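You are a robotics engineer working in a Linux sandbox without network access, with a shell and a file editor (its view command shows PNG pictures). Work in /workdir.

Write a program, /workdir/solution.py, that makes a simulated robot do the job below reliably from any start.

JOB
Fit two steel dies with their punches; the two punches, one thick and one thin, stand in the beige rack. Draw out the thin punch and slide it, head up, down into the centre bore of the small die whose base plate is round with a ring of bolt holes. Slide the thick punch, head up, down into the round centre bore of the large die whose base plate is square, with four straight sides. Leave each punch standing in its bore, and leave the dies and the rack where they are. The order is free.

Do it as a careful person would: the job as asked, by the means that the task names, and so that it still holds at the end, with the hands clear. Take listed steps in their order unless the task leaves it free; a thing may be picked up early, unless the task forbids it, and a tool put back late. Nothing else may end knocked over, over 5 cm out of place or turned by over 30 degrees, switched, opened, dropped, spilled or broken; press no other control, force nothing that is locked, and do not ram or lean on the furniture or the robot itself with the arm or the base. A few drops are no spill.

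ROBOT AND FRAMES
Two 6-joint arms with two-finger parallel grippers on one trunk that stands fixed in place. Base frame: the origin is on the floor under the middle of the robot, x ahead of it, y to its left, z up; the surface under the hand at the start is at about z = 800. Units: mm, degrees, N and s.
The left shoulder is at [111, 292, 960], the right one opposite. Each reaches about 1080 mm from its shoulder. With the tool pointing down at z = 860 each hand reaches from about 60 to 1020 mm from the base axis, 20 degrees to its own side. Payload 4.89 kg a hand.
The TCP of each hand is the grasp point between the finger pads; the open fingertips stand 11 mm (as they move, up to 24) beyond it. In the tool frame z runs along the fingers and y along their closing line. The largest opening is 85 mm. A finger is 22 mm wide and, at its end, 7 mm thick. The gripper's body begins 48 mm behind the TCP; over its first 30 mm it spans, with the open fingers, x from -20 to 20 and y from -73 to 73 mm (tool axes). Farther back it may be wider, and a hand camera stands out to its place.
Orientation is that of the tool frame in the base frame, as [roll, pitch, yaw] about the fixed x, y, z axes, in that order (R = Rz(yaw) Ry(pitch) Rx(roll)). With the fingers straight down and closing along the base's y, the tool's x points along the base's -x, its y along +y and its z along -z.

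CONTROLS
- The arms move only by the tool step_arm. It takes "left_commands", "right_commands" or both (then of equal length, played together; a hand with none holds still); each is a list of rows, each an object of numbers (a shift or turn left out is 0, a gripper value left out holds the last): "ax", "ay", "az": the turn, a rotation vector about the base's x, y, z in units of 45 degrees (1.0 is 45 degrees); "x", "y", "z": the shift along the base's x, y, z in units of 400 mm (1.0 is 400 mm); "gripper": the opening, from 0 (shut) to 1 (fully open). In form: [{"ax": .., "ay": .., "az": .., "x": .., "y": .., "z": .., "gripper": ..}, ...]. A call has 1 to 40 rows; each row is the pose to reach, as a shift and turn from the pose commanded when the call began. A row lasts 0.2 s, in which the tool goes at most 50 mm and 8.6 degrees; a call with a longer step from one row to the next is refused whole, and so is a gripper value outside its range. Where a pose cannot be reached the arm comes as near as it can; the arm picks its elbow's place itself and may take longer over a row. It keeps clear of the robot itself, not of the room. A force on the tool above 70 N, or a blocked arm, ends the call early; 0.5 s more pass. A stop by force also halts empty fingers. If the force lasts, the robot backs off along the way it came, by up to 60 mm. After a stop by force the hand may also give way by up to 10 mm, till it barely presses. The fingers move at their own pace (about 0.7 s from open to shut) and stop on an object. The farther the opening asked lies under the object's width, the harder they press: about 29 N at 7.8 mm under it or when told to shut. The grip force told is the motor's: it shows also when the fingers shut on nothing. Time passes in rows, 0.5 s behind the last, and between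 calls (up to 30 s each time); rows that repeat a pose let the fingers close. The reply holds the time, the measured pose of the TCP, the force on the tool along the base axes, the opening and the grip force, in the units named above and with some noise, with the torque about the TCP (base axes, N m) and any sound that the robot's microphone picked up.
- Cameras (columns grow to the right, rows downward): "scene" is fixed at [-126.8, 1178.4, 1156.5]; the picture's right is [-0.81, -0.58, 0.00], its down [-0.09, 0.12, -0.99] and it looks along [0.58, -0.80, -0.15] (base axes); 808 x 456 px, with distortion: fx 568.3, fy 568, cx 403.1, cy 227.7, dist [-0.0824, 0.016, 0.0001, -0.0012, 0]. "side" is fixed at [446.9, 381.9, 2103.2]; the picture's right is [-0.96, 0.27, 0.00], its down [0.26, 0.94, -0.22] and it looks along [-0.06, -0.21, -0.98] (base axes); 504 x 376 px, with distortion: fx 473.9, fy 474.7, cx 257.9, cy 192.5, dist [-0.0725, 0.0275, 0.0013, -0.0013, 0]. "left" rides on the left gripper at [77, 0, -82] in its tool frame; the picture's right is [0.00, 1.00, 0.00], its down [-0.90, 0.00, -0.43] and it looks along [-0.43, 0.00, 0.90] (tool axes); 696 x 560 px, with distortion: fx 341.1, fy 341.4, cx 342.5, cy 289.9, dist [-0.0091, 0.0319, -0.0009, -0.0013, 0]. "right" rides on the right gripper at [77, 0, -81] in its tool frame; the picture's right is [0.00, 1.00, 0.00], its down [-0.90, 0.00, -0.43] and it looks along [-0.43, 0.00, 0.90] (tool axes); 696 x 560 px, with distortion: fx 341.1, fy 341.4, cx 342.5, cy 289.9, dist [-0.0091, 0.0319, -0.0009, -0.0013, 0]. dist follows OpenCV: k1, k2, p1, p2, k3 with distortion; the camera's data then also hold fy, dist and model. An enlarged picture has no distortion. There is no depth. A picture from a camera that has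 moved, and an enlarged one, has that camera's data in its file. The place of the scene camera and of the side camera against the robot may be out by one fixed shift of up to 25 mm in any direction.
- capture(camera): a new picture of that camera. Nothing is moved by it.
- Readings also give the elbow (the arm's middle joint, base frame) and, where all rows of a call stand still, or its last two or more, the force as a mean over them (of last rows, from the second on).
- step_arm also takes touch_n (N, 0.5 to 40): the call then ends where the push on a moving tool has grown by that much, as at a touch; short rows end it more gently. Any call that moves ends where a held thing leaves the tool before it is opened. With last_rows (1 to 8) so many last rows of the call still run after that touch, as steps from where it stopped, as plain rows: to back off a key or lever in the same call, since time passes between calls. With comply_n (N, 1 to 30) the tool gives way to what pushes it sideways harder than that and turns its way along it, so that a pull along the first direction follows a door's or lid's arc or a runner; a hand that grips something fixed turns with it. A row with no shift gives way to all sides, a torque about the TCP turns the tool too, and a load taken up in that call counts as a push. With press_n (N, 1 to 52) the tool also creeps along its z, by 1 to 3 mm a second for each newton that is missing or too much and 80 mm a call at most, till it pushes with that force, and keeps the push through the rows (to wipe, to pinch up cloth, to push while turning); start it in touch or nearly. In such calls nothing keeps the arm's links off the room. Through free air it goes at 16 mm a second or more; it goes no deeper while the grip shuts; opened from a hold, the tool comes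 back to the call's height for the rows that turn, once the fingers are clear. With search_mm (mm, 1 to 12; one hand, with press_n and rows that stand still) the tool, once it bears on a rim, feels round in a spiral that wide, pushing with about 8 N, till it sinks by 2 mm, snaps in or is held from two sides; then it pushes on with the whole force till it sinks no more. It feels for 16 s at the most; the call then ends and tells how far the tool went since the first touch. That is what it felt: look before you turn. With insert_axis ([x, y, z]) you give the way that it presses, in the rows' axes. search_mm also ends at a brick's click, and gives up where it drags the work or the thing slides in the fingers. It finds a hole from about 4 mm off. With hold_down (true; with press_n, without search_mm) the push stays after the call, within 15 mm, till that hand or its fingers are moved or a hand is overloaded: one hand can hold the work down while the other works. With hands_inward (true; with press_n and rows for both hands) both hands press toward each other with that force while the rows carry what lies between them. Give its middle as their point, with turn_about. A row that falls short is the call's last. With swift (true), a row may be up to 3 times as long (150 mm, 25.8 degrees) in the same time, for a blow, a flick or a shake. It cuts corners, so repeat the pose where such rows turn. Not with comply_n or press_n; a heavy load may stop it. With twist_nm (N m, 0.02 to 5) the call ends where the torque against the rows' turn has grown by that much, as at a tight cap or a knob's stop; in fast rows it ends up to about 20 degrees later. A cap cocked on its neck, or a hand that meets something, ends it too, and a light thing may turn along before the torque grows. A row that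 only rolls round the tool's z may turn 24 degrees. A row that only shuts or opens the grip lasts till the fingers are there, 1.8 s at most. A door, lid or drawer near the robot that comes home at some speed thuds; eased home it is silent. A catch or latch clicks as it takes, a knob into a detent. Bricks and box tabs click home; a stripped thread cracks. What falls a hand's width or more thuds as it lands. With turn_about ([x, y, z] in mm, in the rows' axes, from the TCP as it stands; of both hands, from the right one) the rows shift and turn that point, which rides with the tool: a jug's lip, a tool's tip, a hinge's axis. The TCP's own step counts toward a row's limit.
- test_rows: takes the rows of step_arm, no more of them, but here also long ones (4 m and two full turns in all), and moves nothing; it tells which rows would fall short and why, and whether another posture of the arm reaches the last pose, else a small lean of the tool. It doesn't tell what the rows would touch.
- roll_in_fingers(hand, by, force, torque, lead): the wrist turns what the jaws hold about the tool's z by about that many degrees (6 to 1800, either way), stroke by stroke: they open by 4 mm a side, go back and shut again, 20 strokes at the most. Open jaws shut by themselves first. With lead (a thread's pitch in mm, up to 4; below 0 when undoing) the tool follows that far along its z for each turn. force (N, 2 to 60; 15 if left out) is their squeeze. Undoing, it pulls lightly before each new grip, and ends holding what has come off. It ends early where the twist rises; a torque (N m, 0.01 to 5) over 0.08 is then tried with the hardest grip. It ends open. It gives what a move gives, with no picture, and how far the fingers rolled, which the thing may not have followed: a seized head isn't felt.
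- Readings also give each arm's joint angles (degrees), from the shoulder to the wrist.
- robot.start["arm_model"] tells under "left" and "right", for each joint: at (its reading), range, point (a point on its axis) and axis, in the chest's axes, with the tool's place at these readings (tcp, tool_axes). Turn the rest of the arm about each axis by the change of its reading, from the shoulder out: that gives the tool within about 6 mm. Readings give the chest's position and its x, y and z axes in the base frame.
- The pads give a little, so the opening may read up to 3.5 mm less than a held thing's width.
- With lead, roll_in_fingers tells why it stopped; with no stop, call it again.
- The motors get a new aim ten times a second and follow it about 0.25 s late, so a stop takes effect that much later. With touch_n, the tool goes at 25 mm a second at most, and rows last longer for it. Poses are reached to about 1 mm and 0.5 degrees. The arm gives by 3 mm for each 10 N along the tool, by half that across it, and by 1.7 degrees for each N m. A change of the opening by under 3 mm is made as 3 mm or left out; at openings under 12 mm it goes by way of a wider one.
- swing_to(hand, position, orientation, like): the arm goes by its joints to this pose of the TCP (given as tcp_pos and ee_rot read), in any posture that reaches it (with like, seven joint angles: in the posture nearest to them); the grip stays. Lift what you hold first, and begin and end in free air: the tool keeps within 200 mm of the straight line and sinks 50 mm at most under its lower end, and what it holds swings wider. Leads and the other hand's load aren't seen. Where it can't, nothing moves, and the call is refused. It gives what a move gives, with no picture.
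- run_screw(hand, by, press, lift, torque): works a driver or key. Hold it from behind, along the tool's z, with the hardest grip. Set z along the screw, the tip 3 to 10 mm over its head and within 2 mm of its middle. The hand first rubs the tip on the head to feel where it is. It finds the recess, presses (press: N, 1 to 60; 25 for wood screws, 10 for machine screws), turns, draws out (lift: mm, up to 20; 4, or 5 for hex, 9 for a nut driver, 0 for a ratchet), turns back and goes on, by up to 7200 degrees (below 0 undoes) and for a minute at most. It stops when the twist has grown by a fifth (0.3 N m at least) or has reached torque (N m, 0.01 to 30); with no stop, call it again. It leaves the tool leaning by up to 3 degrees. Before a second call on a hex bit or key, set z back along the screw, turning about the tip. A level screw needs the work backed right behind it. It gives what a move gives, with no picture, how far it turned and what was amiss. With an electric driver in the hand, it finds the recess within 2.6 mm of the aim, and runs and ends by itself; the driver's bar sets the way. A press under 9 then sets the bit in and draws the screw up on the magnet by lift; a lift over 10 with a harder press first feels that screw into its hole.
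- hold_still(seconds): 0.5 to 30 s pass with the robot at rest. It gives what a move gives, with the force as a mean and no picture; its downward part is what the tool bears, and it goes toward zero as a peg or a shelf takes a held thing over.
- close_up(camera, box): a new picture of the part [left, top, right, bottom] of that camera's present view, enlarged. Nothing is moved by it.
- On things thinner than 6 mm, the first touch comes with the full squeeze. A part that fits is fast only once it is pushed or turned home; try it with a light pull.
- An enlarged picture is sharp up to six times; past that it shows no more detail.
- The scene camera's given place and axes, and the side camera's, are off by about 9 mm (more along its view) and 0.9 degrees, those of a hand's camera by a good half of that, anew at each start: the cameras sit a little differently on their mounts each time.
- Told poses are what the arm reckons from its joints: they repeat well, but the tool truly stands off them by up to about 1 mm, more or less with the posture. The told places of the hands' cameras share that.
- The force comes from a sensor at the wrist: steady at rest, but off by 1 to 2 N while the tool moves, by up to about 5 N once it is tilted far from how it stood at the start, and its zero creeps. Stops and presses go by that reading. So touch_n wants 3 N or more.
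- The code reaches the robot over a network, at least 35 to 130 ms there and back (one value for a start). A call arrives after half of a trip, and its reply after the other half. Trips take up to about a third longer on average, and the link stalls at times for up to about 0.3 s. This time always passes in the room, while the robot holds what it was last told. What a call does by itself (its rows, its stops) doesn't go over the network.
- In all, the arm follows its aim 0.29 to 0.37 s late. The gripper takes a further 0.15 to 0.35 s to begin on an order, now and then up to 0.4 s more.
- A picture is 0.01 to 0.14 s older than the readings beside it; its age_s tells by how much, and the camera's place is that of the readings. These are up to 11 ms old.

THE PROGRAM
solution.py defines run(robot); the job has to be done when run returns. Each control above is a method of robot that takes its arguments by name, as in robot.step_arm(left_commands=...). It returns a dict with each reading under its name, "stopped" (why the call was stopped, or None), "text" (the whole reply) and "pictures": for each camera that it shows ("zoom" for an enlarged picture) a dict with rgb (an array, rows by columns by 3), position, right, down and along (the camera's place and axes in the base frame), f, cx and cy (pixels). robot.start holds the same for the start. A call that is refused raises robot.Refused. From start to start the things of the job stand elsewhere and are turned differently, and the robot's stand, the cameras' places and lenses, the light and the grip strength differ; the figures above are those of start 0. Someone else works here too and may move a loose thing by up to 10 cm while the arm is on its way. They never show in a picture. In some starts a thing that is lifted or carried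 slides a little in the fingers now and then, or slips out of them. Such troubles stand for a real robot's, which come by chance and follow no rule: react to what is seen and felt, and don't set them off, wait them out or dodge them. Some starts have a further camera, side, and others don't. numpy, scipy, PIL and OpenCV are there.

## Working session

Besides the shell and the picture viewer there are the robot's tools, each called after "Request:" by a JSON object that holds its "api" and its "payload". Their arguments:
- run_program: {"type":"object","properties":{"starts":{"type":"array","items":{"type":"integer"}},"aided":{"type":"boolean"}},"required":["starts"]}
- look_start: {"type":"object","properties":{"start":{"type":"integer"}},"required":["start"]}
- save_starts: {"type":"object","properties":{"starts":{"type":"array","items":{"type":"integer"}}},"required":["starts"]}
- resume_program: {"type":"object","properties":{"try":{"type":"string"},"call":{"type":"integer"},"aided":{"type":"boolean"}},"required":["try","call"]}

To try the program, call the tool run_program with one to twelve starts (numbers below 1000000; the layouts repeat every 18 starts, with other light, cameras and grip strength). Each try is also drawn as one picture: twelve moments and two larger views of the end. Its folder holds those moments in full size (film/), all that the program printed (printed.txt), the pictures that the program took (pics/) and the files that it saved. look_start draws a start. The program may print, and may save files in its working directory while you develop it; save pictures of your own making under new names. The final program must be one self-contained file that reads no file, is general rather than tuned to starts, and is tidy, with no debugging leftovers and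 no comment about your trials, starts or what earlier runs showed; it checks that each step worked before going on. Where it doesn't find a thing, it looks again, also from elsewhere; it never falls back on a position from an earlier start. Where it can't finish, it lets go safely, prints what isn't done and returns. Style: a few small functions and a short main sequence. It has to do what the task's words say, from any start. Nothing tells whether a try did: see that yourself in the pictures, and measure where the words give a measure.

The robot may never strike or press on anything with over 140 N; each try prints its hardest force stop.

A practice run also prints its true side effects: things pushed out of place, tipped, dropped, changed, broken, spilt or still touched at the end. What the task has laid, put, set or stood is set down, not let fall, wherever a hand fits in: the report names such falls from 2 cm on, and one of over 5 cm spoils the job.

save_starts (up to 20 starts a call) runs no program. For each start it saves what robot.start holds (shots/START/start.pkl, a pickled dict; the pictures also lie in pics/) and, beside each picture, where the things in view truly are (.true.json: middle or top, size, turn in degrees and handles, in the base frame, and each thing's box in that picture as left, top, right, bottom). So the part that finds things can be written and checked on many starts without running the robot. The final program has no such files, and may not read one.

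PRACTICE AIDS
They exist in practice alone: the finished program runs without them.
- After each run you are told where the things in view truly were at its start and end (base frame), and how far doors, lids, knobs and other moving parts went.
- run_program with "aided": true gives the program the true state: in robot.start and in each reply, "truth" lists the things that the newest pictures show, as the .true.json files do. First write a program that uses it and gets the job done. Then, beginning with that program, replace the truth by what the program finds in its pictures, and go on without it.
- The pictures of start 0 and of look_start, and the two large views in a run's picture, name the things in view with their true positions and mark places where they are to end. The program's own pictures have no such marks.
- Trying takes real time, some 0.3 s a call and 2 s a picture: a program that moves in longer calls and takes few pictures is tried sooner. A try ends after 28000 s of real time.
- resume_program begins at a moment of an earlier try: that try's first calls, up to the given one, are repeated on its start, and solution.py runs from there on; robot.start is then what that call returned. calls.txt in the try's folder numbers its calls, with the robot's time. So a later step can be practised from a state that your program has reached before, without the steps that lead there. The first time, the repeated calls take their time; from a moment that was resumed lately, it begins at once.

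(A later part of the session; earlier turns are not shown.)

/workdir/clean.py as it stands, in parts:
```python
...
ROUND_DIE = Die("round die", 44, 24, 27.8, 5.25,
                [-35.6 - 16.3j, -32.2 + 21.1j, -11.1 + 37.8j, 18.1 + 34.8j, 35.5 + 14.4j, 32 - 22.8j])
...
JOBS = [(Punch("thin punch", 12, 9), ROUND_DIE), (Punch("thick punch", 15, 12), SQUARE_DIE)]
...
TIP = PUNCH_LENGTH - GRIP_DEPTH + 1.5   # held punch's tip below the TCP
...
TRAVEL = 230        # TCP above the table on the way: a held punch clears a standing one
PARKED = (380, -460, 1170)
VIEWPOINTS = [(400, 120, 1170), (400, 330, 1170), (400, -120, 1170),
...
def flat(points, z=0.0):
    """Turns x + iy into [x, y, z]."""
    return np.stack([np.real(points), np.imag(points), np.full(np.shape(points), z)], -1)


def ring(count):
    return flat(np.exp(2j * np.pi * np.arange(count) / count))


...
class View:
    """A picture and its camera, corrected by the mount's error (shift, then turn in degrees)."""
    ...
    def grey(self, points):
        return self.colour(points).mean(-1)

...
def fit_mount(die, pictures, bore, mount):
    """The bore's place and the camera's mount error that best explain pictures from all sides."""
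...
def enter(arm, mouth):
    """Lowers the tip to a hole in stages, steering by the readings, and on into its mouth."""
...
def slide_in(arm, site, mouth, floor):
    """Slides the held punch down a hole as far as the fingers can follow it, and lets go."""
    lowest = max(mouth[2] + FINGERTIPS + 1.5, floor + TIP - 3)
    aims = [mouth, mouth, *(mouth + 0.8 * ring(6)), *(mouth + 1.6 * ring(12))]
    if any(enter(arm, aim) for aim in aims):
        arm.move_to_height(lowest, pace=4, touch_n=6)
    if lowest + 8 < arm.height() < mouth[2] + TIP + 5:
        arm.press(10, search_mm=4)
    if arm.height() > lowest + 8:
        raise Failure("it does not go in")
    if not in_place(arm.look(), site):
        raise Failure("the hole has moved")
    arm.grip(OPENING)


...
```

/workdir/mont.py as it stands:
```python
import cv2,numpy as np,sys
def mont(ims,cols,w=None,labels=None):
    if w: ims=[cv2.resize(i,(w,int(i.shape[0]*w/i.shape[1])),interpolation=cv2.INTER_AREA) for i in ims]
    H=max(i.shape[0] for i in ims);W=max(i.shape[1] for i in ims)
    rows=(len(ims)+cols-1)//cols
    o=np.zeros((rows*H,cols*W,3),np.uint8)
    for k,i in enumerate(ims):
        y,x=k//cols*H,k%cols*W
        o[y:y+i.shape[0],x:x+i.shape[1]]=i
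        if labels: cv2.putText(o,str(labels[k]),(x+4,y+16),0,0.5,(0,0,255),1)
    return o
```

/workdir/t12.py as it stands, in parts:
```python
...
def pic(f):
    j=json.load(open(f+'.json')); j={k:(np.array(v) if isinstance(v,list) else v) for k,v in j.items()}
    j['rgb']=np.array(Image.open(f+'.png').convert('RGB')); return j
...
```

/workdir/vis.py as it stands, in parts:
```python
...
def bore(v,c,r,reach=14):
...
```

View /workdir/view/a.png

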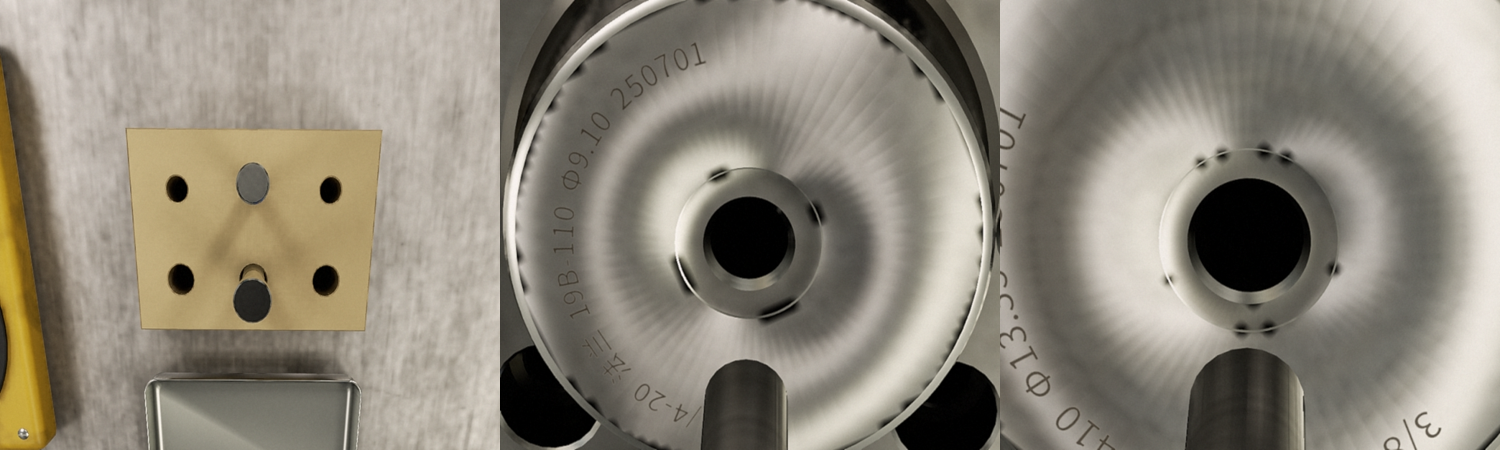

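```bash
cd /workdir; cat > t14.py <<'E'
from t12 import *
import glob,re,ast,os
from multiprocessing import Pool
def tool(p):
    y=p['right']/np.linalg.norm(p['right']); a=np.arcsin(0.4323)
    z=np.cos(a)*p['along']-np.sin(a)*p['down']; z/=np.linalg.norm(z); x=np.cross(y,z)
    R=Rotation.from_matrix(np.transpose([x,y,z])); return p['position']-R.apply([77,0,-82]),R
def side_offset(punch,view,place,turn):
    across=np.arange(-9,9.01,0.05); along=np.arange(TIP-12,TIP-2,0.25)
    P=place+turn.apply(np.stack(np.broadcast_arrays(0,across[None],along[:,None]),-1).reshape(-1,3)).reshape(len(along),-1,3)
    g=view.grey(P); G=np.gradient(cv2.GaussianBlur(np.log(g+20),(0,0),1.5),axis=1)
    e=np.median(np.abs(G),0)
    offs=np.arange(-2.5,2.5,0.02)
    s=np.sqrt(np.interp(offs-punch.shank/2,across,e)*np.interp(offs+punch.shank/2,across,e))
    far=np.abs(offs-offs[s.argmax()])>0.4
    return offs[s.argmax()],s.max()/s[far].max(),g
def one(d):
    fs=sorted(f[:-4] for f in glob.glob(d+'/pics/*_zoom.png')); ps=[pic(f) for f in fs]
    cal=ps[1:11]; pl,R=tool(cal[0]); bore=pl+R.apply([0,0,200]); mount=np.zeros(6)
    for k in range(1,12): bore,mount,ag=fit_mount(ROUND_DIE,cal[:k],bore,mount)
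    hov=[p for p in ps[11:] if p['f']>1500 and tool(p)[0][2]<965]
    calls=[l.split()[3] for l in open(d+'/calls.txt') if len(l.split())>3]; n=[];c=0
    for a,b in zip(calls,calls[1:]+['']):
        if a=='step_arm': c+=1
        else:
            if a=='capture' and c%6==1 and c>=7 and prev=='close_up': n.append(c//6)
            c=0; prev=a
    out=f'{d[5:]} mount {mount[:3]} pecks {n}'; gs=[]
    for (punch,die),p in zip(JOBS,hov):
        o,q,g=side_offset(punch,View(p,mount),*tool(p)); out+=f' y={o:+.2f} q={q:.1f}'; g=np.nan_to_num(g).astype(np.uint8); g=np.dstack([g]*3)
        for e in(-1,1): g[:8,int((o+e*punch.shank/2+9)/0.05)]=(0,0,255)
        gs.append(g)
    return out,gs
if __name__=='__main__':
    ims=[]
    with Pool(2) as P:
        for r,gs in P.imap(one,sorted(d for a in sys.argv[1:] for d in glob.glob(a))): print(r); ims+=gs
    cv2.imwrite('view/a.png',mont(ims,4))
E
python3 t14.py 'runs/009*' 'runs/013*' 'runs/014*'
```

```text
009_start100 mount [ 0.58 -1.31 -2.07] pecks [1, 3] y=+0.30 q=1.6 y=-0.76 q=1.0
009_start101 mount [-0.52 -3.35  0.58] pecks [1, 1] y=-2.50 q=nan y=+0.60 q=1.9
009_start102 mount [-0.06  7.53 -3.41] pecks [1, 1] y=-0.84 q=1.2 y=-0.60 q=1.1
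009_start106 mount [2.21 0.1  1.71] pecks [1, 1] y=-1.50 q=1.1 y=-0.70 q=1.6
009_start108 mount [ -1.19  -2.59 -10.76] pecks [3, 1] y=-2.50 q=nan y=+0.50 q=1.2
009_start109 mount [-0.2   3.08 -1.79] pecks [1, 1] y=+0.60 q=1.7 y=-0.56 q=1.3
013_start216 mount [-0.15 -3.08  0.4 ] pecks [1, 1] y=-2.50 q=nan y=-2.50 q=nan
013_start217 mount [ -3.73  -6.83 -11.  ] pecks [1, 1] y=-2.50 q=nan y=-2.50 q=nan
013_start218 mount [-5.26  3.96  3.74] pecks [1, 1] y=+0.70 q=1.7 y=+0.60 q=2.1
013_start219 mount [ -0.75   3.92 -11.45] pecks [2, 1] y=+0.24 q=1.1 y=+0.16 q=1.0
013_start220 mount [ 1.91 -2.93 -0.89] pecks [20, 1] y=+0.70 q=1.8 y=+0.58 q=1.2
013_start221 mount [ 5.17 -3.03 -0.92] pecks [1, 1] y=-2.50 q=nan y=-0.36 q=1.0
013_start222 mount [ 7.2   6.15 -2.32] pecks [1, 1] y=+0.16 q=1.2 y=-0.80 q=1.2
013_start223 mount [ 0.23  1.3  12.91] pecks [1, 1] y=-0.26 q=1.1 y=+0.76 q=1.4
013_start224 mount [-0.21 -0.97 -1.39] pecks [1, 1] y=+0.30 q=1.2 y=+0.30 q=1.5
013_start225 mount [-2.15 -0.51  6.79] pecks [1, 1] y=+0.50 q=1.5 y=+0.68 q=1.4
013_start226 mount [-4.43 -1.5  -0.26] pecks [2, 1] y=-0.44 q=1.1 y=+0.90 q=2.0
013_start227 mount [-4.02 -2.04  6.2 ] pecks [2, 1] y=-2.50 q=nan y=-2.50 q=nan
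014_start220 mount [ 2.45 -2.84 -0.58] pecks [7, 1] y=+0.66 q=1.3 y=-2.50 q=nan
```

View /workdir/view/a.png

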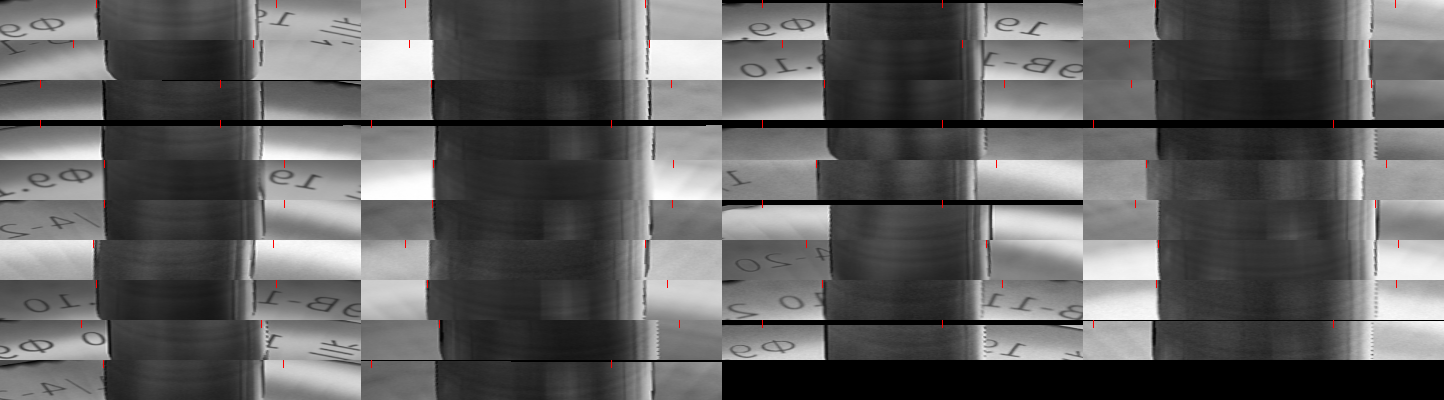

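```bash
cd /workdir; cat > t15.py <<'E'
import glob,re,ast,numpy as np,sys
from scipy.spatial.transform import Rotation as R
np.set_printoptions(precision=2,suppress=True,linewidth=200,floatmode='fixed')
def pose(l):
    m=re.search(r'\} (\[.*?\]) (\[.*?\])',l); return np.array(ast.literal_eval(m.group(1))),R.from_euler('xyz',ast.literal_eval(m.group(2)),degrees=True)
def vec(l): return np.array(re.search(r'array\(\[(.*?)\]',l).group(1).split(','),float)
E=[];H=[]
for d in sorted(d for a in sys.argv[1:] for d in glob.glob(a)):
    L=open(d+'/log.txt').read().splitlines(); want=False; k=99
    for i,l in enumerate(L):
        if 'find_head' in l: head=vec(l); want=True
        if want and ' w ' in l and float(re.search(r' w ([\d.]+)',l).group(1))<15:
            p,r=pose(l); off=r.inv().apply(head-[0,0,95]-p)*[1,0,1]; want=False
        if l.startswith('    fit_bore'): bore=vec(l); k=0
        if "{'touch_n': 5}" in l:
            k+=1
            if k>(3 if '009' in d else 2) or np.linalg.norm(pose(l)[0][:2]-bore[:2])>10: continue
            e=lambda l:(pose(l)[0]+pose(l)[1].apply(off)-bore)[:2]
            E.append([e(x) for x in L[i-5:i+1]]); H.append('STOP' in l)
E=np.array(E);H=np.array(H); print(len(E)); print('mean',E.mean(0).T); print('std',E.std(0).T)
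for ax in(0,1): print('corr',np.array([np.corrcoef(E[:,k,ax],E[:,k+1,ax])[0,1] for k in range(5)]))
print('last step std',(E[:,5]-E[:,4]).std(0))
print('hit',np.linalg.norm(E[H][:,4:],axis=-1).T); print('in',np.linalg.norm(E[~H][:,4:],axis=-1).T)
E
python3 t15.py 'runs/009*' 'runs/014*'
```

```text
19
mean [[ 0.13  0.03  0.10  0.03  0.03 -0.03]
 [-0.19  0.04  0.01  0.10 -0.06  0.06]]
std [[0.40 0.31 0.31 0.40 0.37 0.34]
 [0.41 0.38 0.28 0.33 0.34 0.39]]
corr [-0.11  0.33 -0.40 -0.24  0.68]
corr [-0.22 -0.42  0.23 -0.00  0.41]
last step std [0.29 0.40]
hit [[0.25 0.46 0.67 0.54 0.81 0.85]
 [0.42 0.79 0.72 0.31 1.02 0.43]]
in [[0.20 0.61 0.16 0.44 0.49 0.42 0.51 0.62 0.28 0.25 0.26 0.52 0.65]
 [0.20 0.58 0.09 0.18 0.75 0.29 0.42 0.40 0.45 0.31 0.10 0.68 0.66]]
```

```bash
cd /workdir; python3 - <<'E'
s=open('clean.py').read()
s=s.replace('''    aims = [mouth, mouth, *(mouth + 0.8 * ring(6)), *(mouth + 1.6 * ring(12))]
    if any(enter(arm, aim) for aim in aims):
''','''    if any(enter(arm, mouth + flat(offset)) for offset in ENTRY_SPIRAL):
''')
s=s.replace('''PARKED = ''','''# Aims around a hole's middle, tried in turn till the tip goes in.
ENTRY_SPIRAL = [0.3 * k ** 0.5 * np.exp(2.4j * k) for k in range(25)]
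PARKED = ''',1)
open('clean.py','w').write(s)
E
cp clean.py solution.py; python3 -c "import solution"; sed -n 1,60p solution.py
```

```text
"""Moves the thin and the thick punch from the beige rack into the bores of their dies.

The left arm does the work and its hand camera the looking. Lengths are in mm.
"""
from collections import namedtuple
from functools import partial

import cv2
import numpy as np
from scipy.ndimage import gaussian_filter1d
from scipy.optimize import least_squares
from scipy.spatial.transform import Rotation

# A die: height of its top and of its base plate, radius of its boss and of its bore's mouth,
# and its bolt holes around the bore. A punch: diameter of its head and of its shank.
Die = namedtuple("Die", "name height plate boss bore holes")
Punch = namedtuple("Punch", "name head shank")
# A thing found: the middle of its top, its holes, its turn in degrees, how well it matched.
Site = namedtuple("Site", "centre holes yaw score")

ROUND_DIE = Die("round die", 44, 24, 27.8, 5.25,
                [-35.6 - 16.3j, -32.2 + 21.1j, -11.1 + 37.8j, 18.1 + 34.8j, 35.5 + 14.4j, 32 - 22.8j])
SQUARE_DIE = Die("square die", 56, 32, 37.8, 6.87,
                 [-40.9 + 44.8j, -40.7 + 22j, -39.7 - 28.9j, -20 + 44j, 0.3 + 58.9j,
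                  37.9 - 29.9j, 39.9 + 43.1j])
JOBS = [(Punch("thin punch", 12, 9), ROUND_DIE), (Punch("thick punch", 15, 12), SQUARE_DIE)]
TABLE = 800.0        # first guess; calibrate() measures it
RACK_HEIGHT = 36
RACK_FLOOR = 6      # height of the bottom of its holes
RACK_HOLES = [x + 1j * y for x in (-18, 18) for y in (-36, 36)]
RACK_RIM = [x + 1j * y for x in (-33, 0, 33) for y in (-51, -20, 20, 51)]
PUNCH_LENGTH = 95
CHAMFER = 0.75

GRIP_DEPTH = 26     # TCP below the punch's top: the pads take the shank just under the head
TIP = PUNCH_LENGTH - GRIP_DEPTH + 1.5   # held punch's tip below the TCP
FINGERTIPS = 24     # shut fingertips below the TCP
OPENING = 40
TRAVEL = 230        # TCP above the table on the way: a held punch clears a standing one
# Aims around a hole's middle, tried in turn till the tip goes in.
ENTRY_SPIRAL = [0.3 * k ** 0.5 * np.exp(2.4j * k) for k in range(25)]
PARKED = (380, -460, 1170)
VIEWPOINTS = [(400, 120, 1170), (400, 330, 1170), (400, -120, 1170),
              (560, 250, 1130), (560, -50, 1130), (400, 560, 1170)]
# Yaw, pitch and roll of the tool, and where the bore then lies in the tool frame.
CALIBRATION = [(0, 0, 0, (0, 0, 200)), (0, 0, 0, (60, 0, 100)), (0, 0, 0, (0, 0, 100)),
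               (70, 0, 0, (0, 0, 100)), (0, 25, 0, (-20, 0, 110)), (-70, 0, 0, (0, 0, 100)),
               (0, 0, 25, (0, 0, 110)), (0, -25, 0, (0, 0, 110)), (0, 0, -25, (0, 0, 110)),
               (0, 0, 0, (0, -60, 120))]
UP = np.array([0.0, 0.0, 1.0])


class Failure(Exception):
    """A step did not work."""


# ---------------------------------------------------------------- geometry

def pointing_down(yaw=0, pitch=0, roll=0):
    return (Rotation.from_euler("xyz", [roll, pitch, yaw], degrees=True)
```

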